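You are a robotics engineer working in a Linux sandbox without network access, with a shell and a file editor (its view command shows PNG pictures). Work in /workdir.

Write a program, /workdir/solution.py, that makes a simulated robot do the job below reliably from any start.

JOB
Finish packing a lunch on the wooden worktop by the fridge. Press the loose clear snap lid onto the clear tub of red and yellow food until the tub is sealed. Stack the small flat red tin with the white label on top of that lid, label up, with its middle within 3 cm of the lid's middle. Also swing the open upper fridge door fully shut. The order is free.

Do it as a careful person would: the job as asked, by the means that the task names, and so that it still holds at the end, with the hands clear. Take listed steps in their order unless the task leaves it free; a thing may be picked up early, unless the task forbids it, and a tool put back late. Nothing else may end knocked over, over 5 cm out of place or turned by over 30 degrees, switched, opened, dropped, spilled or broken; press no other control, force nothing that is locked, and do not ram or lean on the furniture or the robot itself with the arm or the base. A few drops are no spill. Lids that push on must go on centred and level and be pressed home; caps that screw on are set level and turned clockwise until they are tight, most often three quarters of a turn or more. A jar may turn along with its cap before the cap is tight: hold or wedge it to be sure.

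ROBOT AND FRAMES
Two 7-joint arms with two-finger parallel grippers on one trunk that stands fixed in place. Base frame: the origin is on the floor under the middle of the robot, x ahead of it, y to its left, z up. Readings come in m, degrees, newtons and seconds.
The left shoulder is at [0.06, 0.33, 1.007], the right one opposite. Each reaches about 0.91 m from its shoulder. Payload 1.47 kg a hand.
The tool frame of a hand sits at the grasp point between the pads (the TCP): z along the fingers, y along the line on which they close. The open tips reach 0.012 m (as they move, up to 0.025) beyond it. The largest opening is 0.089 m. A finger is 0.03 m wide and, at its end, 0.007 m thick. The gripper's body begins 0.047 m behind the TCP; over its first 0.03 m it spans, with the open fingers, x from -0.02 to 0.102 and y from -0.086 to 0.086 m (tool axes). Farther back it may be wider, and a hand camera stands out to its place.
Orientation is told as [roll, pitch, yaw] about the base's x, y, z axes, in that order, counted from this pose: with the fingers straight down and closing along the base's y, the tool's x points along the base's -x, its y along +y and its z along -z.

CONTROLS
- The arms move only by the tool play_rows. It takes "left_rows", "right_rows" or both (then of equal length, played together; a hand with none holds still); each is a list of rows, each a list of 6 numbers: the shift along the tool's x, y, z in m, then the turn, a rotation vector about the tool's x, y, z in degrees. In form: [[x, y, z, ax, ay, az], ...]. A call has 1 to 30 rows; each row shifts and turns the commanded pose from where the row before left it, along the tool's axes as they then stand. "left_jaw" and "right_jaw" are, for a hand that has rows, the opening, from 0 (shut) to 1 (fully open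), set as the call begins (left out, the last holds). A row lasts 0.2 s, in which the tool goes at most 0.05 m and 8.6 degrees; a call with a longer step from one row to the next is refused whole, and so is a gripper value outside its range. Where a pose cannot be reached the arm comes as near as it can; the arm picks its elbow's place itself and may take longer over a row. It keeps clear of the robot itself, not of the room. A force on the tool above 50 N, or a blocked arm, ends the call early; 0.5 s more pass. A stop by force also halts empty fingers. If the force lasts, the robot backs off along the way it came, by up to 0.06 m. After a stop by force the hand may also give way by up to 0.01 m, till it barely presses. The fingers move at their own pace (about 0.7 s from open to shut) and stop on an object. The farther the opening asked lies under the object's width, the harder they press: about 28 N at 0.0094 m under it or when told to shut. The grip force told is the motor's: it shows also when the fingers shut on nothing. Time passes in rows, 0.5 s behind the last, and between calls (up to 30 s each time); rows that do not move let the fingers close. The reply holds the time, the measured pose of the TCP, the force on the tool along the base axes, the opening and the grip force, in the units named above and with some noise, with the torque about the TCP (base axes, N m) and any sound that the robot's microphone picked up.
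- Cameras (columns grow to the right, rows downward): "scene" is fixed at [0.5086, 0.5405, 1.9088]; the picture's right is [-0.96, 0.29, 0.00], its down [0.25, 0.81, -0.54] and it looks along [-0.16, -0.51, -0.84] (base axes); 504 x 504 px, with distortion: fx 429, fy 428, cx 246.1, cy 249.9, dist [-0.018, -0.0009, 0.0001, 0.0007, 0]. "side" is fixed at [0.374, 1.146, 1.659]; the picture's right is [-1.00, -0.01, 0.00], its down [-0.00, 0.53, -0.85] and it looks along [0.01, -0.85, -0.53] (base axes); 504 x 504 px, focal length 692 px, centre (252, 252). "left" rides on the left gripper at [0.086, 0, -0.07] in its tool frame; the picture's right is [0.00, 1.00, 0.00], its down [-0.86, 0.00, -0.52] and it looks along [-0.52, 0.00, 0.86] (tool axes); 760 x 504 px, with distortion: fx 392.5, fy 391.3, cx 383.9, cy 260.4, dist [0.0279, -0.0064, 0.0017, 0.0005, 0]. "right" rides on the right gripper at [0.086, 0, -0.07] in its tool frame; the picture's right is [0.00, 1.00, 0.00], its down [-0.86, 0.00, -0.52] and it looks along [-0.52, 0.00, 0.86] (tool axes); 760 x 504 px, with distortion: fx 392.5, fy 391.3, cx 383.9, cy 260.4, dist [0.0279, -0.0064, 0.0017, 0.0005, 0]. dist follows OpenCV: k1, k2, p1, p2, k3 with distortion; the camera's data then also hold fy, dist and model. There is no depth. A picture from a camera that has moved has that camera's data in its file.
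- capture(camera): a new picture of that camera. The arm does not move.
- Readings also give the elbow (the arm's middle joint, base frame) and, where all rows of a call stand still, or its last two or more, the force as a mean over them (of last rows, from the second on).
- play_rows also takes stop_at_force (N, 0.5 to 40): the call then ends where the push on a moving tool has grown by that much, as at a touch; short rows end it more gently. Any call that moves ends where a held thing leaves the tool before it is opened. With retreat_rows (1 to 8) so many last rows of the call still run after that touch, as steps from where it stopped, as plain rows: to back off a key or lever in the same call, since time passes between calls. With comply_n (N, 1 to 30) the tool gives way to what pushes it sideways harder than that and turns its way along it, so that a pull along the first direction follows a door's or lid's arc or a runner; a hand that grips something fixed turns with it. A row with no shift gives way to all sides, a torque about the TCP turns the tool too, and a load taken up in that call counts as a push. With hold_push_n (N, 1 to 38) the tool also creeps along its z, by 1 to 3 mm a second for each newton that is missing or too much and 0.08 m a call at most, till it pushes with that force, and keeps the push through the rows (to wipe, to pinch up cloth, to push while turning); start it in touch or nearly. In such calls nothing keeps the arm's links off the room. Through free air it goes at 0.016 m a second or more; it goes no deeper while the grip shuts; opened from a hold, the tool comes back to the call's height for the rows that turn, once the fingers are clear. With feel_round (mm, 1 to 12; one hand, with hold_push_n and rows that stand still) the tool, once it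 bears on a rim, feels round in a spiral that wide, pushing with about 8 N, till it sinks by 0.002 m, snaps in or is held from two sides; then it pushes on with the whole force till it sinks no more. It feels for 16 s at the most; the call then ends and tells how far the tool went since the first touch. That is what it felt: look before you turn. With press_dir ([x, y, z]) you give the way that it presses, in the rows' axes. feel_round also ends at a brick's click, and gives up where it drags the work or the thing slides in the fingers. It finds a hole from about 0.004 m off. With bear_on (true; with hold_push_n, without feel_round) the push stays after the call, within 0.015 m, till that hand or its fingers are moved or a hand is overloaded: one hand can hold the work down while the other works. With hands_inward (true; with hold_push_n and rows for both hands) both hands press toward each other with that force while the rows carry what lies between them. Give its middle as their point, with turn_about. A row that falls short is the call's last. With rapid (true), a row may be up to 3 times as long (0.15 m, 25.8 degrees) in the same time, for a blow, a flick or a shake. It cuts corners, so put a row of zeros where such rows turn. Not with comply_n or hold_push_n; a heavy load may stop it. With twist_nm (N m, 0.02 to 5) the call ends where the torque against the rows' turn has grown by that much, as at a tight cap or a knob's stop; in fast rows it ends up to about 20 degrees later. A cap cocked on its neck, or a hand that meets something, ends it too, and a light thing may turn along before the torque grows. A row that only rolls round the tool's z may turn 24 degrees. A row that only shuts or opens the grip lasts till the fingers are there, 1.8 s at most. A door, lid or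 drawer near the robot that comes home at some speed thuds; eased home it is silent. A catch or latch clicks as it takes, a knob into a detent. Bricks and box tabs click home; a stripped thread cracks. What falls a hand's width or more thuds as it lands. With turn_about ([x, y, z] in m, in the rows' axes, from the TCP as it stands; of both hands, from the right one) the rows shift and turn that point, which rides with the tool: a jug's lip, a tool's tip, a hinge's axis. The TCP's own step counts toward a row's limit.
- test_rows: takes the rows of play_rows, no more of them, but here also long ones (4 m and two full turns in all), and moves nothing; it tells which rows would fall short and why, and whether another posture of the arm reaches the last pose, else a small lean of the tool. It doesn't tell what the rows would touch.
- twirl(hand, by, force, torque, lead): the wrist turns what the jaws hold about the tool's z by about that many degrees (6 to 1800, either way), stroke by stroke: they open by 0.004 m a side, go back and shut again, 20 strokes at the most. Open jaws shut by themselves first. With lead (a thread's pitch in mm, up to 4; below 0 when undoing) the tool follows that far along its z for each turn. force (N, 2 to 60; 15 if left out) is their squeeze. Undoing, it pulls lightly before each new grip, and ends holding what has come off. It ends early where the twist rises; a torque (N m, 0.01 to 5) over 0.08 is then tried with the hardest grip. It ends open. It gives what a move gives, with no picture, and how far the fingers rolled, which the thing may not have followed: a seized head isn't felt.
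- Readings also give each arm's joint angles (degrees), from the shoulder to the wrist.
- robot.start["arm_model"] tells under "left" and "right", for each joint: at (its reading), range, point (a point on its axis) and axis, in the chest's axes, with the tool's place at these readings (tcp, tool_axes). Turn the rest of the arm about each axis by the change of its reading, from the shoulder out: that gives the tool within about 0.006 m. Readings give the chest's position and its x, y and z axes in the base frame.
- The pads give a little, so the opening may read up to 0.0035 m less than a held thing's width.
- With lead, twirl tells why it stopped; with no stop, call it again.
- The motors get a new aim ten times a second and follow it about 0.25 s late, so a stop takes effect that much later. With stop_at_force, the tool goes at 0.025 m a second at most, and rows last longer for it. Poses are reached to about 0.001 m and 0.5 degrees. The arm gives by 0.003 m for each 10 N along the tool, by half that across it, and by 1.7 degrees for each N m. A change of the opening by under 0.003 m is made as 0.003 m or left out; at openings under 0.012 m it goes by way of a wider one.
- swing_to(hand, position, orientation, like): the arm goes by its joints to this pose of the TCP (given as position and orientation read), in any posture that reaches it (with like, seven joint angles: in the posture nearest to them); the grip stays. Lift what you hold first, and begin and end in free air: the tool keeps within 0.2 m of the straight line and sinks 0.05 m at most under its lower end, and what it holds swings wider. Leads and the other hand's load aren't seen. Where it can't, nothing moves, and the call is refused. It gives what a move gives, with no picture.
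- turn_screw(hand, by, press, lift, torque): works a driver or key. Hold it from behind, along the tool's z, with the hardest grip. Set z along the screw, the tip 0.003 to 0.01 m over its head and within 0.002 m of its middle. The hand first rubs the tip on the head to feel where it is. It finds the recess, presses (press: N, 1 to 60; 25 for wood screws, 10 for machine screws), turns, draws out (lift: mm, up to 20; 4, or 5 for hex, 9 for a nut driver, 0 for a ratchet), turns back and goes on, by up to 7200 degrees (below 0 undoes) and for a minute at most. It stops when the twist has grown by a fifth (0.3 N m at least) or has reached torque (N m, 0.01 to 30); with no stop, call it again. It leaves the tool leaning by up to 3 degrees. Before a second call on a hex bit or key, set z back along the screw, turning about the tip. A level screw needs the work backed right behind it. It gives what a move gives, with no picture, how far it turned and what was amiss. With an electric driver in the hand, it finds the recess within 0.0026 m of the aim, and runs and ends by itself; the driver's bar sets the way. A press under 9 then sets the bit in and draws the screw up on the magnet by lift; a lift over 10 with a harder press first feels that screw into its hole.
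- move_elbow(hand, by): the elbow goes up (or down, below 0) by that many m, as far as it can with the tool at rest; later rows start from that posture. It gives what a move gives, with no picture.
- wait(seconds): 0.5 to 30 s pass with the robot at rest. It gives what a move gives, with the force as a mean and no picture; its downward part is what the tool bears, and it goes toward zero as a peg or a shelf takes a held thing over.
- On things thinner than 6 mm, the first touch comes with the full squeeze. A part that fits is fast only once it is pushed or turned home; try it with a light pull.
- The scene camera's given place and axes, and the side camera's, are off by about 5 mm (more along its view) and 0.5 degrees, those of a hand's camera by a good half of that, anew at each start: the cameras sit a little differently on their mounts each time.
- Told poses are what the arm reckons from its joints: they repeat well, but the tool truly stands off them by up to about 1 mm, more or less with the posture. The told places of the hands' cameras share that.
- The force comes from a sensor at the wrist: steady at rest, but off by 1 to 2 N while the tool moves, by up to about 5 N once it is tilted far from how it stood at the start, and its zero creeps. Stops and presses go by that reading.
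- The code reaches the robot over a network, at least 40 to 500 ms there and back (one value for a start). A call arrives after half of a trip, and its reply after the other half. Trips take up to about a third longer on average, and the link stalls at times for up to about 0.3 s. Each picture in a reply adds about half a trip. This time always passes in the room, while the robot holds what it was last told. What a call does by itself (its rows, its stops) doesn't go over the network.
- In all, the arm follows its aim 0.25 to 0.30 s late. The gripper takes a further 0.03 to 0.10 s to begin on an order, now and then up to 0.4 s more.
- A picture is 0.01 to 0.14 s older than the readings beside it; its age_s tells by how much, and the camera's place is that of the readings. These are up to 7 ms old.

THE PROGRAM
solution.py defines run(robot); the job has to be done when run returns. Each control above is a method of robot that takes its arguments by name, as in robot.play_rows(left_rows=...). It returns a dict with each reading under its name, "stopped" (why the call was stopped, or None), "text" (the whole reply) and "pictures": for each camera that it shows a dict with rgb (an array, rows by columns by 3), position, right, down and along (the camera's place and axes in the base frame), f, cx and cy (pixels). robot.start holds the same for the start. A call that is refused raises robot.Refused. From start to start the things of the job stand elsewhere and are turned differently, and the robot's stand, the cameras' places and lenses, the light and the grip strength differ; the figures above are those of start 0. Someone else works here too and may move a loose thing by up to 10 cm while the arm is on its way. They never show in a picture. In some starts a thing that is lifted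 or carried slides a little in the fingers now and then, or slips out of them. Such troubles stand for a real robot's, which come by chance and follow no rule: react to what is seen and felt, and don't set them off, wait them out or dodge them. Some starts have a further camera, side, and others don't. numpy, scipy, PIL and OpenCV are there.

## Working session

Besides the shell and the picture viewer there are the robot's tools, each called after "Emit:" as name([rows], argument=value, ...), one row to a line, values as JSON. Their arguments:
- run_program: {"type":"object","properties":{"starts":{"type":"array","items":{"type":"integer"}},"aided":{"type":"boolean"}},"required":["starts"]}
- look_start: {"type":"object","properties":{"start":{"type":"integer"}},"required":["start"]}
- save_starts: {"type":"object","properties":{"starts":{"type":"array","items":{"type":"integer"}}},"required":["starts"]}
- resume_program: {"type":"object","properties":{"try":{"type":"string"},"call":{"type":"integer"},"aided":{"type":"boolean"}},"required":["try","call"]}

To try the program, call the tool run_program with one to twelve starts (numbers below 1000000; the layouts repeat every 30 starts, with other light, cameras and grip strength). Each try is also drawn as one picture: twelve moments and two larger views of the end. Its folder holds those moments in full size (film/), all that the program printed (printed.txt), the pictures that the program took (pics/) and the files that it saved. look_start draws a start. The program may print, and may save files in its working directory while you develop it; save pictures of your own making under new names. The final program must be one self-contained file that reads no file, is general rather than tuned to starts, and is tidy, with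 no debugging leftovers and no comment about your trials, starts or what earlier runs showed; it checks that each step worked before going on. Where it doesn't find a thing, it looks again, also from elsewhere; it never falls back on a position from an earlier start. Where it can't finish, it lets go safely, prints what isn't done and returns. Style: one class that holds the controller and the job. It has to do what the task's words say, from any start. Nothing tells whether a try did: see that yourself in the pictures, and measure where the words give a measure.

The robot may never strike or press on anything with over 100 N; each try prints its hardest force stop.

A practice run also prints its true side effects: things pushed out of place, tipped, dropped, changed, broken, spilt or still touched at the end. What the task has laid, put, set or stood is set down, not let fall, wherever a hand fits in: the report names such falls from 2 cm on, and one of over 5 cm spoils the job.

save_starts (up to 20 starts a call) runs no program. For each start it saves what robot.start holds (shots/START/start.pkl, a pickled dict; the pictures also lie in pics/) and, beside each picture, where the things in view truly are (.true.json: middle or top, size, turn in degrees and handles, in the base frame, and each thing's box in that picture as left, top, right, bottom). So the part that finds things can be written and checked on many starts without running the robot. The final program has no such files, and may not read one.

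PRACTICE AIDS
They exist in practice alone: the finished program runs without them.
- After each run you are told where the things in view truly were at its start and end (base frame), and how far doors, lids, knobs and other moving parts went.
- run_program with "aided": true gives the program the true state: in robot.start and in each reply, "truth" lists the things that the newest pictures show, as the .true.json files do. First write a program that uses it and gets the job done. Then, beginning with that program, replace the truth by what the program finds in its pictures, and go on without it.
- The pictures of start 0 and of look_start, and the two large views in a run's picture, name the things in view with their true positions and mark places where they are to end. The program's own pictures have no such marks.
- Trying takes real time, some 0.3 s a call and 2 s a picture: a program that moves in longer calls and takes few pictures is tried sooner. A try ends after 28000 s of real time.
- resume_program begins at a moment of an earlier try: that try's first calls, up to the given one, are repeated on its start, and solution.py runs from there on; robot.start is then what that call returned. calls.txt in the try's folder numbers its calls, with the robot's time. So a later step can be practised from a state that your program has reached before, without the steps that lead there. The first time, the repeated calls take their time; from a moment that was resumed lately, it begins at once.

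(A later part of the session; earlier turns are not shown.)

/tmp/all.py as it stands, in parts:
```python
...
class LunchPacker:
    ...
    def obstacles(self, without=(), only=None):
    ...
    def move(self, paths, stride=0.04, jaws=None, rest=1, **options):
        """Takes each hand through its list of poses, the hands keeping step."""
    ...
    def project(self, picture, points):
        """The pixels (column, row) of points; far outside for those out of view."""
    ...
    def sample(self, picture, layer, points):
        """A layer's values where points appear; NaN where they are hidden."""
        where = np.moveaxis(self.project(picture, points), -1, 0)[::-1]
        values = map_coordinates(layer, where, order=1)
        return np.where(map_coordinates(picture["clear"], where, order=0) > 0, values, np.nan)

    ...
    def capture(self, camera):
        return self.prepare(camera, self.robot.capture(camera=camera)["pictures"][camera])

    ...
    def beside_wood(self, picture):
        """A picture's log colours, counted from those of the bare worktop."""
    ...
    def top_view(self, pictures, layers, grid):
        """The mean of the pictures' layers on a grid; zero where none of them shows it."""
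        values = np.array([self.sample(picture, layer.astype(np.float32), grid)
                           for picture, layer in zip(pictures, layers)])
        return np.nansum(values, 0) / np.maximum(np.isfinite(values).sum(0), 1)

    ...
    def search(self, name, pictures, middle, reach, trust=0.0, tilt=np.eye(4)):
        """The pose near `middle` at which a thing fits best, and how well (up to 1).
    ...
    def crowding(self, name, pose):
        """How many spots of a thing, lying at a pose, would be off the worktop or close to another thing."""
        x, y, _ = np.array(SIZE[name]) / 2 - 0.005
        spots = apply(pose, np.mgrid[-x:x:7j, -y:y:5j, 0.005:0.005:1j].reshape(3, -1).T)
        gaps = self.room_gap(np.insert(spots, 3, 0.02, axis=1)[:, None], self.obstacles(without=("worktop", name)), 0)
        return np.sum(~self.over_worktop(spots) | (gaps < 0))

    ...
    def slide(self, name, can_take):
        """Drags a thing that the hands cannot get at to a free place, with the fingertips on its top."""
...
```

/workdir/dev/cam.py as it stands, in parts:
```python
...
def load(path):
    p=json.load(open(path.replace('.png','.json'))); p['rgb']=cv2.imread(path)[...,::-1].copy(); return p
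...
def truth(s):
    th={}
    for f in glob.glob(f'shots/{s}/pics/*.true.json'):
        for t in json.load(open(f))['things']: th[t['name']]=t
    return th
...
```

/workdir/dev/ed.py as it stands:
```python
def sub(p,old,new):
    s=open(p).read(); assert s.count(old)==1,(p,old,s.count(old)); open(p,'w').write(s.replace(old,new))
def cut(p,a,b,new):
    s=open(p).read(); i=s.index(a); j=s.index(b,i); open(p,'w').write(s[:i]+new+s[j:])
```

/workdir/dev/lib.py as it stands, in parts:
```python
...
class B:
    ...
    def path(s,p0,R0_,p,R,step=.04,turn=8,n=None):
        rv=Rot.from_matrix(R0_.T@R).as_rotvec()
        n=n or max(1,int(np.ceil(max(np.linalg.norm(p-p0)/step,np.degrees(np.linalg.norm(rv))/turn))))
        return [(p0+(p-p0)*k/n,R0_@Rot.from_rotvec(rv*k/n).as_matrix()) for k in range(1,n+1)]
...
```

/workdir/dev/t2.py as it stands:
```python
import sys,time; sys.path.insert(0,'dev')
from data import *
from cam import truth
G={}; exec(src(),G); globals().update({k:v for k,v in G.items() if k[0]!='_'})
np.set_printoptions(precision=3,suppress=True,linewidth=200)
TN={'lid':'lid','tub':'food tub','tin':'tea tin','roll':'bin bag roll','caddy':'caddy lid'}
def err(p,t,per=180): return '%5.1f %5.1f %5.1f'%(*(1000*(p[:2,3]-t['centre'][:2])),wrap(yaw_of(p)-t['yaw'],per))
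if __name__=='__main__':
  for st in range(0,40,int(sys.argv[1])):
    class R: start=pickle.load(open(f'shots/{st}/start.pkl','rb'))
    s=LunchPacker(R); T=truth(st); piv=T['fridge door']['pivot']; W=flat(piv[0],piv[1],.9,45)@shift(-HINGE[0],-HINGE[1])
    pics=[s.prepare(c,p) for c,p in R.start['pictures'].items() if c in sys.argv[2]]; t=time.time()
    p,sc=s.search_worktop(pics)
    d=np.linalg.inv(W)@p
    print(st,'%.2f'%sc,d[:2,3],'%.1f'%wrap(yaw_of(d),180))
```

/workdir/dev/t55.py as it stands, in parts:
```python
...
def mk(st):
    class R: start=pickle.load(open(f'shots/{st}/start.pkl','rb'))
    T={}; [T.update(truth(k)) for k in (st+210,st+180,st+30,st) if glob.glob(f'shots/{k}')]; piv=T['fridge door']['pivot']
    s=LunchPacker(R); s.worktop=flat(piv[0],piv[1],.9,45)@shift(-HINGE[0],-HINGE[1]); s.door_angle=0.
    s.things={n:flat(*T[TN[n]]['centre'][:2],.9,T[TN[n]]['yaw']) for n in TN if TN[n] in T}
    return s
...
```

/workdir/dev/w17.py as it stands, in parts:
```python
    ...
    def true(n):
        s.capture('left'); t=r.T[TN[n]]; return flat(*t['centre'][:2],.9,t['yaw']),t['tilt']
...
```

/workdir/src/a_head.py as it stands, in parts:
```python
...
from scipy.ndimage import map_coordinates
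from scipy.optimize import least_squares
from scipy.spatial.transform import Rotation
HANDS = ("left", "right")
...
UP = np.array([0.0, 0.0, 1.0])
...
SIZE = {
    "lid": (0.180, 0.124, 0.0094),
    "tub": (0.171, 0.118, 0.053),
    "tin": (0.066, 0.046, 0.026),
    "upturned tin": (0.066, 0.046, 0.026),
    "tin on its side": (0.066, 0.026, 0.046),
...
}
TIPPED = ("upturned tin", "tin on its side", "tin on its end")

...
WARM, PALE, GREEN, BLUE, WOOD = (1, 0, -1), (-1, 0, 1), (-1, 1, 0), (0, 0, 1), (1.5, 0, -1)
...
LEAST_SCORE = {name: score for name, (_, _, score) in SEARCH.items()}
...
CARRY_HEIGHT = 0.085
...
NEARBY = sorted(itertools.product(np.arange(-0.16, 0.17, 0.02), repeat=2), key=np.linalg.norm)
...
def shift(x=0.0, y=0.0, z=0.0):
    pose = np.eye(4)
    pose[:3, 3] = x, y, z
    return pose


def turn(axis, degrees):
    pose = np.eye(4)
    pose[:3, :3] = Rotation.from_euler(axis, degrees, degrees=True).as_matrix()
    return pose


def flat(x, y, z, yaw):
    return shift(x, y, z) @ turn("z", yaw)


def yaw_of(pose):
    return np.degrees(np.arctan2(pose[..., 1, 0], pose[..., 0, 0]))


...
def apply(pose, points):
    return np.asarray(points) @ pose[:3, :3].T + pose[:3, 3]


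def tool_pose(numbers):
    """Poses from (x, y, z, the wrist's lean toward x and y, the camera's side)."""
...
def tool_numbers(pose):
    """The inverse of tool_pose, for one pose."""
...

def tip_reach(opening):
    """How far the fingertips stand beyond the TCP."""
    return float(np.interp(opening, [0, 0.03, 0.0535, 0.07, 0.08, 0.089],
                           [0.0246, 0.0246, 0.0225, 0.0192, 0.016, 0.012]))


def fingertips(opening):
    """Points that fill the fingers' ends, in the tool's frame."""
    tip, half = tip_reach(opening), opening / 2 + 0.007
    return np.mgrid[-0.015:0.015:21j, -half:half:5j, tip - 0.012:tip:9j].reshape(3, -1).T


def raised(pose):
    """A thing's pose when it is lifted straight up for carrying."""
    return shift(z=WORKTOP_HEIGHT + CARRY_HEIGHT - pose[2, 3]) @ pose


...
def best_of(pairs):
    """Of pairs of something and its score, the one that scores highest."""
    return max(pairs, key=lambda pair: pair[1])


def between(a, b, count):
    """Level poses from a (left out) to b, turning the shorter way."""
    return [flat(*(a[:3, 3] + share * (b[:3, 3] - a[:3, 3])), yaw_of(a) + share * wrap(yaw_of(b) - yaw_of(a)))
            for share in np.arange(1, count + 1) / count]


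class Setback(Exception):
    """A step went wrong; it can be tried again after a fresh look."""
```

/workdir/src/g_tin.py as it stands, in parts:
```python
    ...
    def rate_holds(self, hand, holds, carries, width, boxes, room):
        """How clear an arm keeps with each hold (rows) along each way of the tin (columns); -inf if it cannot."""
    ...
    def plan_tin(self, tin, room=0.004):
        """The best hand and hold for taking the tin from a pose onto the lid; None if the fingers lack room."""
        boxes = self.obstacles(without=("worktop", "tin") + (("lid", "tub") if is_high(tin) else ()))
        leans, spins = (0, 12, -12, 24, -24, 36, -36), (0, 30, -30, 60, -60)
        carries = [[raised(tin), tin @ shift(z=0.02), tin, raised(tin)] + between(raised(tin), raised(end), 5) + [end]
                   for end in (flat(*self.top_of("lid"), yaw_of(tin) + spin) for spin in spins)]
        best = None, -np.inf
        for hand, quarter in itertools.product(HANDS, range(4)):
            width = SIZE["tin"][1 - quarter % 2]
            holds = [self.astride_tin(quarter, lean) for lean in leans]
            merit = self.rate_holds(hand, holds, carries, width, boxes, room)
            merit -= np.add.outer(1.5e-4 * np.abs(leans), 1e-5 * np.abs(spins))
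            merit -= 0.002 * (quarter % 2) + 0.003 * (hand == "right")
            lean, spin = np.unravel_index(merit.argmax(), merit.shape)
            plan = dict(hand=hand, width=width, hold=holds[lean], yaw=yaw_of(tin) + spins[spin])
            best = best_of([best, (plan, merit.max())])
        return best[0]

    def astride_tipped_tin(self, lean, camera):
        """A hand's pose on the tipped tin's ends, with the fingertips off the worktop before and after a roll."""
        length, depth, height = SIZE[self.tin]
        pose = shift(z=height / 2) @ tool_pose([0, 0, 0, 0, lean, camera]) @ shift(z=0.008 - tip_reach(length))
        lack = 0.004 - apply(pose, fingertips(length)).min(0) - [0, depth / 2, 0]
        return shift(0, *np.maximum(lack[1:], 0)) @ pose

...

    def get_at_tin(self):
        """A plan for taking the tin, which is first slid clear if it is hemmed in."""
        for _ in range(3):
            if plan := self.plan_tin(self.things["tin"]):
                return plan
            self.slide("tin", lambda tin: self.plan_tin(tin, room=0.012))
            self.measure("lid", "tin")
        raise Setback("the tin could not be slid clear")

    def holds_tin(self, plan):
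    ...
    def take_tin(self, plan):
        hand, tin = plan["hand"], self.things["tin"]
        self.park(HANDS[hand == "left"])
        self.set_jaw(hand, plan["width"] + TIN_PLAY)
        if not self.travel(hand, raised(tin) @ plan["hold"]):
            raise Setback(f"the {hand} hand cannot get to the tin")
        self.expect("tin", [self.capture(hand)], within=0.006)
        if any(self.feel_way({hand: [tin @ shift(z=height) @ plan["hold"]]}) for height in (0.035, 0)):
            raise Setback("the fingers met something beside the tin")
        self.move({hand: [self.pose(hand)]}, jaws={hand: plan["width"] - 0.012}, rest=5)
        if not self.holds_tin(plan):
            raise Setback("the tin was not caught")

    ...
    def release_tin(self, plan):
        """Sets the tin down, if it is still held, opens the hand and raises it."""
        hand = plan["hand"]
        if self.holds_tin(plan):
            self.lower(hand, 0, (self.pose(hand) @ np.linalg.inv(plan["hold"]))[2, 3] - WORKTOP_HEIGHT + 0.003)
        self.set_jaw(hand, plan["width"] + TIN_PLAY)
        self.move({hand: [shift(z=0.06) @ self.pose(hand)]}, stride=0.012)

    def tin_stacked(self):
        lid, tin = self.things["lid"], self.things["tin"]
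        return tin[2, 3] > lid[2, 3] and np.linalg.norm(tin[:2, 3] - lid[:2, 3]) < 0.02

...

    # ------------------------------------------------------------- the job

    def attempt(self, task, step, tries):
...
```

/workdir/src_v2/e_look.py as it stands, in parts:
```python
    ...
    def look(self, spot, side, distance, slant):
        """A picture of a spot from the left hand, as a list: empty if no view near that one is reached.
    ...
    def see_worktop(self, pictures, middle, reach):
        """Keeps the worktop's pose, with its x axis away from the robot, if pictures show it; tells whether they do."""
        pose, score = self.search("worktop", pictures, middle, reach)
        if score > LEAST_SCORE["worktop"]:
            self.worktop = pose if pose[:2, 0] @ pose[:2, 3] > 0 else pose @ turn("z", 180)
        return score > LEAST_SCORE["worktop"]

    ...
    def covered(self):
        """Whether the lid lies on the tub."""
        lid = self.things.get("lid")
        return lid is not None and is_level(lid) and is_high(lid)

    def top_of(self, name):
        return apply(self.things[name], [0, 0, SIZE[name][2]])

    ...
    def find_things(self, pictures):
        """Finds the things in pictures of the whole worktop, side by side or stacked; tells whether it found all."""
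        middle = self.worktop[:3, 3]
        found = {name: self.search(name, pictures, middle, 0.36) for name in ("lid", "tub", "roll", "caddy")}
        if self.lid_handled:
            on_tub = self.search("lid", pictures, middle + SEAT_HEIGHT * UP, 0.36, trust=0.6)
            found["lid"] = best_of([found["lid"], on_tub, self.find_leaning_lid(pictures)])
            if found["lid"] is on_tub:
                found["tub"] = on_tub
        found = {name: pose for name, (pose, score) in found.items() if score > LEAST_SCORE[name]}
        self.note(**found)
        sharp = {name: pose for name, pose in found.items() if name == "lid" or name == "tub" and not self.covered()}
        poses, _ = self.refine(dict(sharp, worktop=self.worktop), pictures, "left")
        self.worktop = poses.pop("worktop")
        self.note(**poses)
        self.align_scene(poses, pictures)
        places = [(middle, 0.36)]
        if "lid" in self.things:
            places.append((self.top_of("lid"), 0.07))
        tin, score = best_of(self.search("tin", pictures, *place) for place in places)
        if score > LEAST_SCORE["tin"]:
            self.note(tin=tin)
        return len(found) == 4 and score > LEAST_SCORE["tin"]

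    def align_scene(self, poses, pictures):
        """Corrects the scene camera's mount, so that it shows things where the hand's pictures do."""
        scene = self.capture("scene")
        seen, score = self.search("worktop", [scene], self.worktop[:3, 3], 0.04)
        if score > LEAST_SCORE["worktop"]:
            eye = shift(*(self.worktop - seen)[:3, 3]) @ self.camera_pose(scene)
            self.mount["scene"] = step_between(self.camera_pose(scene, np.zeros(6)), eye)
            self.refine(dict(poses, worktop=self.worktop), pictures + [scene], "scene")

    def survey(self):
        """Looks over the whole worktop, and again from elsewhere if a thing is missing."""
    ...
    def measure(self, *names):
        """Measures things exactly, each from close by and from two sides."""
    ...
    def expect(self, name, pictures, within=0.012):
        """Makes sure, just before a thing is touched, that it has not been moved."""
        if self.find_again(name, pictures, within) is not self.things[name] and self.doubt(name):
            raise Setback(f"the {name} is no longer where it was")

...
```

```bash
cd /workdir; cat dev/mos.py; ls runs/068_start1012 | head; ls runs/068_start1012/pics | grep png | sed -n 25,70p | tr '\n' ' '; sed -n 105,135p runs/068_start1012/calls.txt | cut -c1-150; cat runs/068_start1012/printed.txt; cat dev/spy.py; cat dev/w17.py; cat dev/t55.py | head -40; cat dev/data.py
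```

```text
import sys,cv2,numpy as np
cols,scale=int(sys.argv[1]),float(sys.argv[2]); ims=[]
for a in sys.argv[3:]:
    run,ns=a.split(':')
    for n in ns.split(','):
        import glob
        for f in sorted(glob.glob(f'runs/{run}/pics/{int(n):03d}_*.png')):
            im=cv2.imread(f); c=np.zeros((504,760,3),np.uint8); c[:,:im.shape[1]]=im
            c=cv2.resize(c,None,fx=scale,fy=scale,interpolation=cv2.INTER_AREA); cv2.putText(c,run[-4:]+' '+f.split('/')[-1][:-4],(4,14),0,.5,(0,255,255),1); ims.append(c)
while len(ims)%cols: ims.append(ims[0]*0)
cv2.imwrite('/tmp/m.png',np.vstack([np.hstack(ims[i:i+cols]) for i in range(0,len(ims),cols)]))
calls.txt
film
film.png
pics
printed.txt
solution.py
110_scene.png 111_left.png 125_left.png 128_left.png 130_left.png 134_left.png 138_left.png 152_left.png 154_left.png 158_left.png 159_scene.png 163_left.png 168_left.png 172_left.png 177_left.png 178_scene.png 181_left.png 184_left.png 186_left.png 190_left.png 195_left.png 198_left.png 201_left.png 202_scene.png 206_left.png 211_left.png 215_left.png 219_left.png 220_scene.png 223_left.png 226_left.png 228_left.png 231_left.png 237_left.png 239_left.png 242_left.png 243_scene.png 247_left.png 251_left.png 256_left.png 260_left.png 261_scene.png 264_left.png 267_left.png 269_left.png 272_left.png 105 207.3 s swing_to
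106 207.7 s capture
107 210.3 s swing_to
108 212.7 s swing_to
109 213.0 s capture
110 215.9 s swing_to
111 218.2 s play_rows
112 220.1 s swing_to
113 220.4 s capture
114 224.3 s play_rows
115 226.7 s play_rows
116 229.2 s play_rows
117 231.4 s play_rows
118 233.8 s play_rows
119 235.8 s play_rows
120 238.0 s play_rows
121 239.1 s swing_to
122 241.4 s play_rows
123 243.9 s swing_to
124 246.5 s swing_to
125 246.7 s capture
126 249.5 s swing_to
127 249.8 s capture
128 252.0 s swing_to
129 254.0 s swing_to
130 254.3 s capture
131 266.1 s capture
132 274.0 s swing_to
133 276.4 s swing_to
134 278.7 s swing_to
135 279.0 s capture
Setback (stack the tin): the tin slipped out
Setback (stack the tin): the lid or the tin could not be measured
Setback (stack the tin): the lid or the tin could not be measured
Setback (stack the tin): the lid or the tin could not be measured
Setback (stack the tin): the lid or the tin could not be measured
Setback (stack the tin): the lid or the tin could not be measured
NOT DONE (stack the tin): the lid or the tin could not be measured


import pickle,time,traceback
class Spy:
    def __init__(s,robot): s.r=robot; s.start=robot.start; s.Refused=robot.Refused; s.log=[]; s.T={t['name']:t for t in robot.start.get('truth') or []}; s.f=open('log.txt','w'); s.n=0; s.p=None
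    def note(s,*a): print(*a,file=s.f,flush=True)
    def __getattr__(s,k):
        def f(**a):
            import sys
            who='>'.join(x.name for x in traceback.extract_stack()[:-1] if x.name not in ('call','run','f','<module>','<listcomp>','wrapped') and x.filename==traceback.extract_stack()[-1].filename)
            s.n+=1
            try: o=getattr(s.r,k)(**a)
            except s.Refused as e: s.note(s.n,who,k,'REFUSED',e); raise
            for t in o.get('truth') or []: s.T[t['name']]=t
            if k=='capture':
                c=a['camera']; p=dict(o['pictures'][c]); p['rgb']=cv2.imencode('.png',p['rgb'])[1]
                p.update(camera=c,tag=who,n=s.n,joints={h:s.p.joints(h) for h in HANDS},opening={h:s.p.state[h+'_opening'] for h in HANDS},grip={h:s.p.state[h+'_grasp_force'] for h in HANDS},tool={h:s.p.pose(h) for h in HANDS},truth=dict(s.T),things=dict(s.p.things),worktop=s.p.worktop,mount=dict(s.p.mount)); s.log.append(p)
                s.note(s.n,who,c,*['%s %s %s t%s %s'%(n,t['centre'],t.get('yaw'),t.get('tilt'),t.get('foot_top_z')) for n,t in s.T.items() if n in ('lid','food tub','tea tin')])
            else:
                hs=[h for h in HANDS if h+'_rows' in a or a.get('hand')==h or k=='wait']
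                s.note(s.n,'t%.0f'%o['t'],who,k,{x:y for x,y in a.items() if x in('stop_at_force','hold_push_n')} or '',*['%s %s F%s o%.4f'%(h[0],o[h+'_position'],o[h+'_contact_force'],o[h+'_opening']) for h in hs],o['stopped'] or '',o.get('heard') or '', ('dq %.0f'%np.abs(np.array(o[a['hand']+'_joint angles'])-a['like']).max()) if k=='swing_to' else '')
            return o
        return f
def spy(robot):
    np.set_printoptions(precision=4,suppress=True,linewidth=200)
    r=Spy(robot); s=LunchPacker(r); r.p=s
    def wrapf(name,show):
        old=getattr(s,name)
        def wrapped(*a,**k):
            v=old(*a,**k); r.note('   #',name,show(a,v)); return v
        setattr(s,name,wrapped)
    wrapf('search',lambda a,v:'%s %s %.1f score %.2f'%(a[0],v[0][:3,3],yaw_of(v[0]),v[1]))
    wrapf('refine',lambda a,v:' '.join('%s %s %.1f c%.2f'%(n,p[:3,3],yaw_of(p),v[1][n]) for n,p in v[0].items()))
    wrapf('see_door',lambda a,v:v)
    old=s.carry_lid
    def wrapped(p): r.note('   # plan half',p['half'],'psi %.0f>%.0f'%(yaw_of(p['start']),yaw_of(p['end'])),p['end'][:3,3],*[tool_numbers(p['holds'][h])[3:].round() for h in HANDS]); return old(p)
    s.carry_lid=wrapped
    return r,s
TN={'lid':'lid','tub':'food tub','tin':'tea tin','roll':'bin bag roll','caddy':'caddy lid'}
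def from_truth(r,s):
    s.capture('scene'); T=r.T; piv=T['fridge door']['pivot']
    s.worktop=flat(piv[0],piv[1],.9,45)@shift(-HINGE[0],-HINGE[1]); s.door_angle=T['fridge door']['now']
    s.things={n:flat(*T[TN[n]]['centre'][:2],T[TN[n]]['foot_top_z'][0] if n=='lid' else .9,T[TN[n]]['yaw']) for n in TN if TN[n] in T}
def run(robot):
    r,s=spy(robot); from_truth(r,s); rng=np.random.default_rng(int(1e4*abs(robot.start['left_position'][2])))
    def true(n):
        s.capture('left'); t=r.T[TN[n]]; return flat(*t['centre'][:2],.9,t['yaw']),t['tilt']
    s.survey=lambda:None
    pa=s.point_at
    s.look(apply(s.worktop,[0,0,0]),180,.4,10); from_truth(r,s); s.door_angle=35.
    for name,lean in (('tin',0),('tin',8),('tin',16),('tin',24),('tin',24),('tin',16),('lid',0),('lid',16)):
        for _ in range(200):
            off=shift(*(0.05*heading(rng.uniform(0,360))))
            if not any(s.crowding(name,p) for p in between(s.things[name],off@s.things[name],4)): break
        s.plan_slide=lambda *a:off; s.point_at=lambda spot,sides,leans:pa(spot,sides,(lean,))
        a=s.things[name]
        try: s.slide(name,None)
        except Setback as e: print(name,lean,e); continue
        b,tl=true(name); s.things[name]=b
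        print(name,lean,'asked',(1000*off[:2,3]).round(),'got',(1000*(b-a)[:2,3]).round(),'turn %.0f'%wrap(yaw_of(b)-yaw_of(a)),'tilt',tl)
# tin gaps on the 30 layouts and in the two failed runs
from t2 import *
import glob,time
def gaps(s):
    tin=s.things['tin']; boxes=s.obstacles(without=('worktop','tin'))
    try: q=s.plan_tin()
    except G['Setback']: return None
    path=np.array([raised(tin),tin@shift(z=.02),tin])@q['hold']
    P,ab=s.postures(q['hand'],path[None]); b=s.body(q['hand'],P,q['width']+TIN_PLAY)
    return q['hand'],q['width'],tool_numbers(q['hold'])[3:].round(),round(1000*s.room_gap(b,boxes).min(),1)
def mk(st):
    class R: start=pickle.load(open(f'shots/{st}/start.pkl','rb'))
    T={}; [T.update(truth(k)) for k in (st+210,st+180,st+30,st) if glob.glob(f'shots/{k}')]; piv=T['fridge door']['pivot']
    s=LunchPacker(R); s.worktop=flat(piv[0],piv[1],.9,45)@shift(-HINGE[0],-HINGE[1]); s.door_angle=0.
    s.things={n:flat(*T[TN[n]]['centre'][:2],.9,T[TN[n]]['yaw']) for n in TN if TN[n] in T}
    return s
if __name__=='__main__':
  for st in range(30):
    s=mk(st); s.note(lid=s.things['tub']@shift(z=SEAT_HEIGHT)); t=time.time(); print(st,list(s.things),gaps(s),'%.1f s'%(time.time()-t))
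  for st,t in ((7,(.498,.166,-52)),(10,(.583,.221,119))):
    s=mk(st); s.note(lid=flat(*t[:2],.9+SEAT_HEIGHT,t[2])); print(st,gaps(s))
import pickle,glob,numpy as np,cv2,sys
sys.path.insert(0,'/workdir/dev')
from mont import mont
from scipy.spatial.transform import Rotation
def loadall(pat='runs/017_start*'):
    D={}
    for f in glob.glob(pat+'/data.pkl'): D[int(f.split('start')[1].split('/')[0])]=pickle.load(open(f,'rb'))
    return dict(sorted(D.items()))
def src(*parts):
    return ''.join(open(f).read() for f in sorted(glob.glob('/workdir/src/*.py')))
def packer(G,d):
    class R: start=d['start']
    s=G['LunchPacker'](R); T=d['truth']; piv=T['fridge door']['pivot']
    s.worktop=G['flat'](piv[0],piv[1],.9,45)@G['shift'](-G['HINGE'][0],-G['HINGE'][1]); pics=[]
    for p in d['log']:
        for h in ('left','right'): s.state[h+'_joint angles']=p['joints'][h]; s.state[h+'_opening']=p['opening'][h]
        pics.append(s.prepare(p['camera'],p))
    return s,pics
def load(G,run,want=lambda p:True):
    d=pickle.load(open(f'/workdir/runs/{run}/data.pkl','rb'))
    class R: start=d['start']
    s=G['LunchPacker'](R); pics=[]
    for p in d['log']:
        if not want(p): continue
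        p=dict(p); p['rgb']=cv2.imdecode(p['rgb'],1)
        for h in ('left','right'): s.state[h+'_joint angles']=p['joints'][h]; s.state[h+'_opening']=p['opening'][h]
        for h in ('left','right'):
            s.state[h+'_grasp_force']=p['grip'][h] if 'grip' in p else 20*(p['tag'].endswith('stack_tin>capture') and h=='left')
            s.state[h+'_position']=p['tool'][h][:3,3]; s.state[h+'_orientation']=Rotation.from_matrix(p['tool'][h][:3,:3]@np.diag([-1.,1,-1])).as_euler('xyz',degrees=True)
        s.mount=dict(p['mount']); pics.append(s.prepare(p['camera'],p))
    return s,pics
def at(s,p):
    s.mount=dict(p['mount']); s.worktop=p['worktop']; s.things=dict(p['things'])
```

```bash
cd /workdir; python dev/mos.py 2 0.9 068_start1012:125,128,130,134,138,159; cat dev/t64.py; cat dev/t2.py; cat dev/w5.py
```

```text
# Monte Carlo: can a tipped tin be rolled?
from t55 import *
rng=np.random.default_rng(int(sys.argv[1])); full=[0,3,4,5,7,8,9,15,16,18,19,20,22,23,24,25,26,27,28]
for k in range(int(sys.argv[2])):
    st=int(rng.choice(full)); s=mk(st); s.note(lid=s.things['tub']@shift(z=SEAT_HEIGHT)); t0=s.things.pop('tin')
    s.tin=name=TIPPED[k%3]
    while True:
        p=shift(*rng.normal(0,.05,2))@t0@turn('z',rng.uniform(0,360))
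        x,y,_=np.array(SIZE[name])/2; sp=apply(p,np.mgrid[-x:x:7j,-y:y:5j,.005:.005:1j].reshape(3,-1).T)
        if s.over_worktop(p[:3,3]) and s.room_gap(np.insert(sp,3,.002,axis=1),s.obstacles(without=('worktop',)),0)>0: break
    s.things[name]=p; t=time.time(); q=s.plan_roll(p); w=np.linalg.inv(s.worktop)@p
    print(st,name,w[:2,3],'%.0f'%yaw_of(w),'crowd',s.crowding(name,p),'%.1fs'%(time.time()-t),q and (q['hand'],tool_numbers(q['hold'])[3:].round(),(q['way'][-1]-p)[:2,3],round(wrap(yaw_of(q['way'][-1])-yaw_of(q['start']))),q['angle'],'%.1f'%(q['merit']*1000)),flush=True)
import sys,time; sys.path.insert(0,'dev')
from data import *
from cam import truth
G={}; exec(src(),G); globals().update({k:v for k,v in G.items() if k[0]!='_'})
np.set_printoptions(precision=3,suppress=True,linewidth=200)
TN={'lid':'lid','tub':'food tub','tin':'tea tin','roll':'bin bag roll','caddy':'caddy lid'}
def err(p,t,per=180): return '%5.1f %5.1f %5.1f'%(*(1000*(p[:2,3]-t['centre'][:2])),wrap(yaw_of(p)-t['yaw'],per))
if __name__=='__main__':
  for st in range(0,40,int(sys.argv[1])):
    class R: start=pickle.load(open(f'shots/{st}/start.pkl','rb'))
    s=LunchPacker(R); T=truth(st); piv=T['fridge door']['pivot']; W=flat(piv[0],piv[1],.9,45)@shift(-HINGE[0],-HINGE[1])
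    pics=[s.prepare(c,p) for c,p in R.start['pictures'].items() if c in sys.argv[2]]; t=time.time()
    p,sc=s.search_worktop(pics)
    d=np.linalg.inv(W)@p
    print(st,'%.2f'%sc,d[:2,3],'%.1f'%wrap(yaw_of(d),180))
def run(robot):
    r,s=spy(robot); t0=time.time()
    old=s.get_at_tin
    def pt():
        q=old(); r.note('   # tin plan',q['hand'],q['width'],tool_numbers(q['hold'])[3:].round()); return q
    s.get_at_tin=pt
    try: s.run()
    finally:
        r.note('END real %.0f s'%(time.time()-t0))
        pickle.dump(dict(start=dict(robot.start),log=r.log,truth=r.T),open('data.pkl','wb'))
```

View /tmp/m.png

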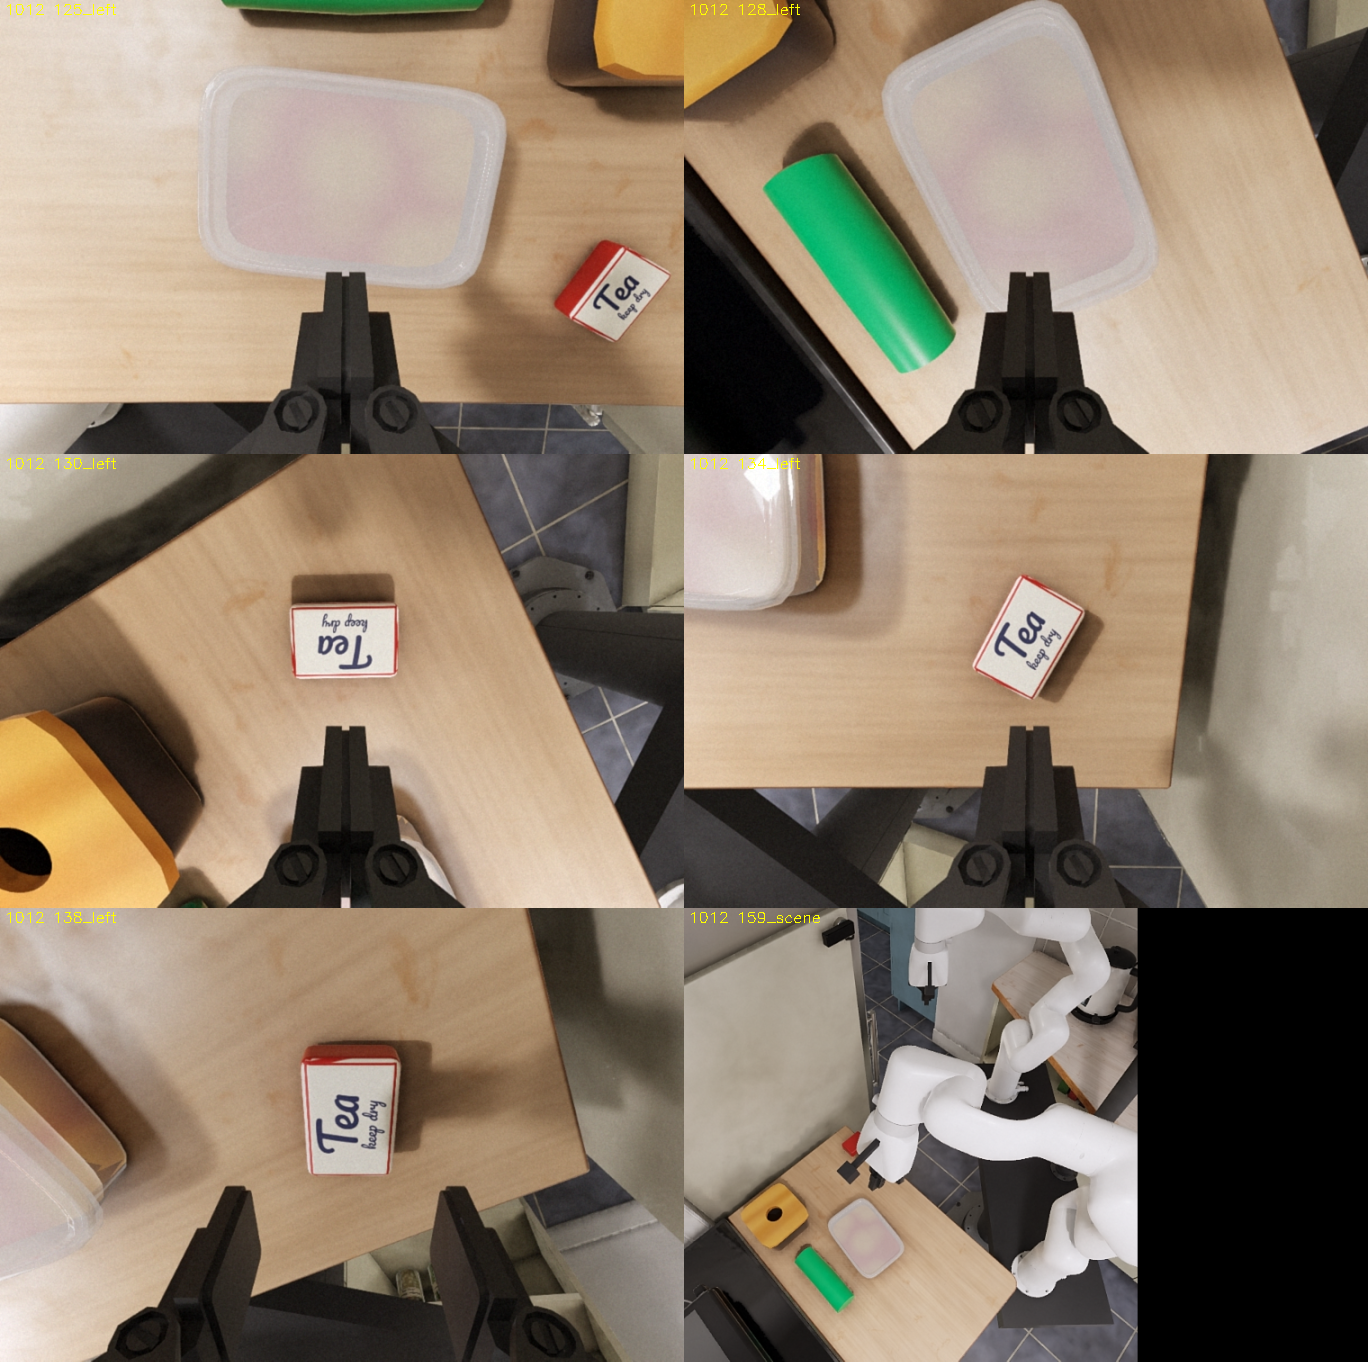

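```bash
cd /workdir; python dev/mos.py 2 0.9 068_start1012:152,154,158,177; cat runs/068_start1012/pics/152_left.json
```

```text
{"position": [0.3912, 0.161, 1.2715], "right": [-0.711, 0.7033, 0.0007], "down": [0.6129, 0.6192, 0.4909], "along": [0.3449, 0.3495, -0.8712], "f": 392.5, "cx": 383.9, "cy": 260.4, "fy": 391.3, "dist": [0.0279, -0.0064, 0.0017, 0.0005, 0], "model": "radial", "age_s": 0.109}
```

View /tmp/m.png

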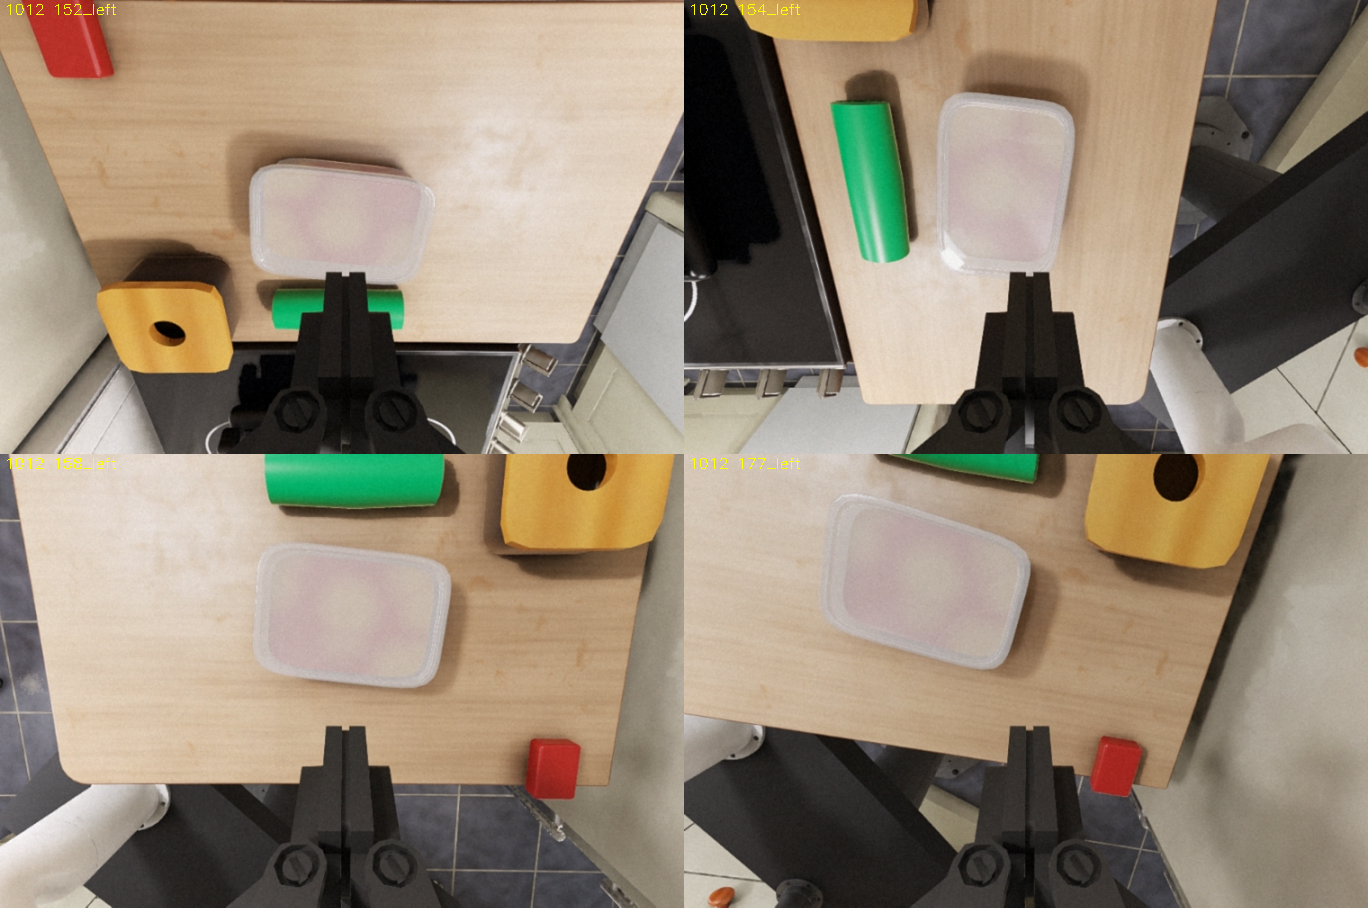

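```bash
cd /workdir; cat dev/ed.py; python -c "import scipy; print(scipy.__version__)"; ls runs/*/data.pkl | sed 's#runs/##; s#_start.*##' | uniq -c | tail -12
```

```text
def sub(p,old,new):
    s=open(p).read(); assert s.count(old)==1,(p,old,s.count(old)); open(p,'w').write(s.replace(old,new))
def cut(p,a,b,new):
    s=open(p).read(); i=s.index(a); j=s.index(b,i); open(p,'w').write(s[:i]+new+s[j:])
1.16.1
      2 045
     12 046
      6 047
     12 048
     12 051
     12 058
     12 059
     12 060
     12 062
      8 063
      8 064
     12 065
```

```bash
cd /workdir; cat > /tmp/e1.py <<'EOF'
import sys; sys.path.insert(0,'dev')
from ed import *
g='src/g_tin.py'; s=open(g).read()
i=s.index("\n    # ------------------------------------------------------------- the job")
open('src/i_job.py','w').write(s[i:]); open(g,'w').write(s[:i])
cut(g,"    def astride_tipped_tin(","    def get_at_tin(","")
sub(g,'''        hand, tin = plan["hand"], self.things["tin"]
''','''        hand, tin = plan["hand"], plan["start"]
''')
sub(g,'''        self.expect("tin", [self.capture(hand)], within=0.006)
''','''        if self.tin not in TIPPED:
            self.expect("tin", [self.capture(hand)], within=0.006)
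''')
sub(g,'''hold=holds[lean], yaw=yaw_of(tin) + spins[spin])''','''hold=holds[lean], start=tin, yaw=yaw_of(tin) + spins[spin])''')
sub(g,'''        self.measure("lid", "tin")
        if not self.tin_stacked():
            plan = self.get_at_tin()''','''        self.turn_label_up()
        self.measure("lid", "tin")
        if not self.tin_stacked():
            plan = self.get_at_tin()''')
a='src/a_head.py'
sub(a,'''TIPPED = ("upturned tin", "tin on its side", "tin on its end")''','''# The ways in which the tin may lie after a slip, and where its label then faces.
TIPPED = {"upturned tin": (0, 0, -1), "tin on its side": (0, 1, 0), "tin on its end": (0, 1, 0)}''')
sub(a,"from scipy.optimize import least_squares","from scipy.optimize import differential_evolution, least_squares")
sub(a,'''def tip_reach(''','''def skin(name):
    """Points spread over a thing's box, and their normals, each as long as the area that it stands for."""
    size, span = np.array(SIZE[name]), np.linspace(-0.46, 0.46, 12)
    faces = np.array(list(itertools.product(span, span, (-0.5, 0.5))))
    points = np.concatenate([np.roll(faces, axis, 1) for axis in range(3)])
    return (points + UP / 2) * size, np.trunc(2 * points) * size.prod() / size / len(span) ** 2


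def tip_reach(''')
e='src/e_look.py'
cut(e,'''        places = [(middle, 0.36)]''','''    def align_scene(''','''        return (self.covered() and self.find_tipped_tin(pictures) or self.find_label(pictures)) and len(found) == 4

    def note_tin(self, name, pose):
        self.things.pop(self.tin, None)
        self.tin, self.things[name] = name, pose

    def find_label(self, pictures):
        """Notes the tin if pictures show it label up on the worktop or the lid; tells whether they do."""
        places = [(self.worktop[:3, 3], 0.36)]
        if "lid" in self.things:
            places.append((self.top_of("lid"), 0.07))
        tin, score = best_of(self.search("tin", pictures, *place) for place in places)
        if score > LEAST_SCORE["tin"]:
            self.note_tin("tin", tin)
        return score > LEAST_SCORE["tin"]

''')
open('src/h_tip.py','w').write('''
    # -------------------------------------------------------- a tipped tin

    def tin_votes(self, picture):
        """Two layers: votes for or against the tin's bare red, and against its label; none where other things are."""
        colour = self.beside_wood(picture)
        free = np.ones(colour.shape[:2], np.float32)
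        for name in self.things.keys() - {self.tin}:
            pixels = self.project(picture, apply(self.things[name], skin(name)[0]))
            cv2.fillConvexPoly(free, cv2.convexHull(pixels.astype(np.int32)), 0)
        return np.where(colour @ GREEN < -0.7, free, -free), np.where(colour @ WARM < -0.1, 0, -free)

    def fit_tipped_tin(self, name, pictures, votes, spot):
        """Where near a spot the tin, lying in one way, gets most votes: its pose, their sum and their mean."""
        points, normals = skin(name)
        label = normals @ TIPPED[name] > 0

        def count(numbers):
            pose, total, area = shift(*spot) @ flat(*numbers[:2], 0, numbers[2]), 0.0, 1e-4
            for picture, (red, white) in zip(pictures, votes):
                sights = apply(np.linalg.inv(pose), picture["position"]) - points
                areas = (sights * normals).sum(1) / np.linalg.norm(sights, axis=1)
                for layer, shown in ((red, (areas > 0) & ~label), (white, (areas > 0) & label)):
                    values = self.sample(picture, layer, apply(pose, points[shown]))
                    total += np.nansum(values * areas[shown])
                    area += np.nansum(np.abs(values) * areas[shown])
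            return pose, total, total / area

        bounds = (-0.03, 0.03), (-0.03, 0.03), (-20, 380)
        return count(differential_evolution(lambda numbers: -count(numbers)[1], bounds, seed=0, polish=False).x)

    def find_tipped_tin(self, pictures):
        """Notes how and where the tin lies if pictures show it tipped over on the worktop; tells whether they do."""
        votes = [self.tin_votes(picture) for picture in pictures]
        grid = apply(self.worktop, np.mgrid[-0.22:0.22:111j, -0.34:0.34:171j, 0.025:0.025:1j][..., 0].T)
        patch = cv2.blur(self.top_view(pictures, [red > 0 for red, _ in votes], grid), (11, 11))
        if patch.max() < 0.25:
            return False
        spot = grid.reshape(-1, 3)[patch.argmax()] - 0.025 * UP
        fits = {name: self.fit_tipped_tin(name, pictures, votes, spot) for name in TIPPED}
        name = max(fits, key=lambda name: fits[name][1])
        pose, _, mean = fits[name]
        if mean > 0.6:
            self.note_tin(name, pose)
        return mean > 0.6

    def astride_tipped_tin(self, lean, camera):
        """A hand's pose on the tipped tin's ends, with the fingertips off the worktop before and after a roll."""
        length, depth, height = SIZE[self.tin]
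        pose = shift(z=height / 2) @ tool_pose([0, 0, 0, 0, lean, camera]) @ shift(z=0.008 - tip_reach(length))
        lack = 0.004 - apply(pose, fingertips(length)).min(0) - [0, depth / 2, 0]
        return shift(0, *np.maximum(lack[1:], 0)) @ pose

    def is_roomy(self, spot):
        """Whether the tin could lie at a spot in any way, well within the worktop and clear of the other things."""
        return not any(self.crowding(self.tin, spot @ turn("z", side) @ shift(0.02)) for side in range(0, 360, 60))

    def plan_roll(self, tin, room=0.004):
        """A hand, hold and way for rolling the tipped tin well past its balance, its y side coming up; or None."""
        length, depth, height = SIZE[self.tin]
        boxes, spins = self.obstacles(without=("worktop", self.tin)), np.arange(-175, 176, 25)
        holds = [self.astride_tipped_tin(*way) for way in itertools.product(range(0, 61, 12), (90, 270))]
        spots = itertools.islice(filter(self.is_roomy, (shift(*offset) @ tin for offset in NEARBY)), 0, 20, 4)
        angles = [angle for angle in (90, 75, 60) if angle > np.degrees(np.arctan2(depth, height)) + 12]
        starts = [tin, tin @ turn("z", 180)] if self.tin == "upturned tin" else [tin]
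        for spot, angle, start in itertools.product(spots, angles, starts):
            rolls = [shift(z=height / 2) @ turn("x", part) @ shift(z=-height / 2) for part in np.linspace(0, angle, 7)]
            ends = [flat(*spot[:3, 3], yaw_of(start) + spin) for spin in spins]
            ways = [[raised(start), *between(raised(start), raised(end), 6)] @ np.array(rolls) for end in ends]
            down = shift(z=-CARRY_HEIGHT - apply(rolls[-1], [0, -depth / 2, 0])[2])
            carries = [[way[0], start, *way, down @ way[-1], way[-1]] for way in ways]
            for hand in HANDS:
                merit = self.rate_holds(hand, holds, carries, length, boxes, room) - 2e-5 * np.abs(spins)
                hold, spin = np.unravel_index(merit.argmax(), merit.shape)
                if merit.max() > -np.inf:
                    return dict(hand=hand, width=length, hold=holds[hold], start=start, way=ways[spin])
        return None

    def roll_tin(self, plan):
        """Lifts the tipped tin, turns it and sets it down on its next face."""
        try:
            self.take_tin(plan)
            self.move({plan["hand"]: plan["way"] @ plan["hold"]}, stride=0.015)
        finally:
            self.release_tin(plan)
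        self.survey()

    def turn_label_up(self):
        """Rolls a tipped tin face by face until its label is up; where it cannot be rolled, it is slid clear first."""
        for _ in range(5):
            if self.tin not in TIPPED:
                return
            spot = self.top_of(self.tin)
            pictures = [picture for side in (60, 180, 300) for picture in self.look(spot, side, 0.22, 20)]
            if not pictures or not self.find_tipped_tin(pictures):
                raise Setback("the tipped tin could not be measured")
            if plan := self.plan_roll(self.things[self.tin]):
                self.roll_tin(plan)
            else:
                self.slide(self.tin, lambda tin: self.is_roomy(tin) and self.plan_roll(tin, room=0.012))
''')
EOF
python /tmp/e1.py; cat src/*.py > /tmp/all.py; python -m py_compile /tmp/all.py && awk 'length>120{print FILENAME": "FNR}' src/*.py
cat > dev/t65.py <<'EOF'
# tipped-tin finder on the pictures of try 1012
from t55 import *
import json
s=mk(22); P='runs/068_start1012/pics/'
def pic(n):
    p=json.load(open(P+'%d_left.json'%n)); p['rgb']=cv2.imread(P+'%d_left.png'%n)[...,::-1].copy(); p['camera']='left'
    p['clear']=np.zeros((504,760),np.uint8); p['clear'][3:-3,3:-3]=1; p['clear'][295:,300:470]=0; p['clear'][430:,230:540]=0
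    p['log']=np.log(cv2.GaussianBlur(p['rgb'].astype(np.float32),(0,0),.7)+10); return p
pics=[pic(n) for n in (152,154,158)]
s.things={}; s.see_worktop(pics,[.5,.1,.9],.4); s.lid_handled=True; s.align_scene=lambda *a:None
old=s.fit_tipped_tin
def f(*a):
    t=time.time(); v=old(*a); print(a[0],v[0][:3,3],'%.1f sum %.1f cm2 mean %.2f  %.1fs'%(yaw_of(v[0]),v[1]*1e4,v[2],time.time()-t)); return v
s.fit_tipped_tin=f
print(s.find_things(pics),s.tin,list(s.things))
print(s.find_tipped_tin([pic(n) for n in (163,168,172,177)]))
t=time.time(); q=s.plan_roll(s.things[s.tin]); print(q and (q['hand'],tool_numbers(q['hold']),q['way'][-1]),time.time()-t)
EOF
python dev/t65.py
```

```text
upturned tin [ 0.566 -0.     0.9  ] 44.7 sum 45.5 cm2 mean 0.73  1.0s
tin on its side [0.558 0.006 0.9  ] -135.3 sum 43.5 cm2 mean 0.79  0.9s
tin on its end [0.563 0.01  0.9  ] -134.3 sum 28.6 cm2 mean 0.52  1.0s
True upturned tin ['lid', 'tub', 'roll', 'caddy', 'upturned tin']
upturned tin [0.564 0.003 0.9  ] 44.0 sum 55.2 cm2 mean 0.74  1.4s
tin on its side [0.56  0.002 0.9  ] -140.2 sum 47.3 cm2 mean 0.76  1.1s
tin on its end [0.562 0.01  0.9  ] -131.3 sum 38.5 cm2 mean 0.74  1.1s
True
('left', array([  0.   ,   0.009,   0.029,   0.   ,  48.   , -90.   ]), array([[ 0.857,  0.   , -0.515,  0.59 ],
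       [-0.515,  0.   , -0.857,  0.034],
       [ 0.   ,  1.   ,  0.   ,  0.998],
       [ 0.   ,  0.   ,  0.   ,  1.   ]])) 0.3352205753326416
```

```bash
cd /workdir; cat >> dev/t65.py <<'EOF'
ims=[]
for n in (152,158,163,168,172,177):
    p=pic(n); im=p['rgb'][...,::-1].copy(); red,white=s.tin_votes(p)
    px=s.project(p,apply(s.things[s.tin],np.array(list(itertools.product((-.033,.033),(-.023,.023),(0,.026))))))
    c=px.mean(0).astype(int); big=cv2.warpAffine(im,np.array([[3.,0,-3*c[0]+200],[0,3,-3*c[1]+200]]),(400,400))
    m=cv2.warpAffine(red.astype(np.float32),np.array([[3.,0,-3*c[0]+200],[0,3,-3*c[1]+200]]),(400,400))
    cv2.drawContours(big,cv2.findContours((m>0).astype(np.uint8),cv2.RETR_LIST,cv2.CHAIN_APPROX_NONE)[0],-1,(0,255,0),1)
    cv2.polylines(big,[cv2.convexHull(((px-c)*3+200).astype(np.int32))],True,(255,0,0),1); ims.append(big)
cv2.imwrite('/tmp/m.png',np.vstack([np.hstack(ims[:3]),np.hstack(ims[3:])]))
EOF
python dev/t65.py >/dev/null; python - <<'EOF'
import json,glob
for t in json.load(open(sorted(glob.glob('/workdir/shots/22/pics/*left*.true.json'))[0])) if False else []: pass
import sys; sys.path.insert(0,'/workdir/dev')
from cam import truth
for st in (0,3,22): print(truth(st)['tea tin'])
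EOF
```

```text
{'name': 'tea tin', 'centre': [0.55, 0.073, 0.913], 'size': [0.066, 0.046, 0.026], 'yaw': 70.0, 'tilt': 0, 'foot_top_z': [0.9, 0.926], 'box': [391, 261, 462, 318]}
{'name': 'tea tin', 'centre': [0.588, 0.229, 0.913], 'size': [0.066, 0.046, 0.026], 'yaw': 178.0, 'tilt': 0, 'foot_top_z': [0.9, 0.926], 'box': [433, 326, 485, 384]}
{'name': 'tea tin', 'centre': [0.604, 0.08, 0.913], 'size': [0.066, 0.046, 0.026], 'yaw': 16.0, 'tilt': 0, 'foot_top_z': [0.9, 0.926], 'box': [362, 320, 418, 382]}
```

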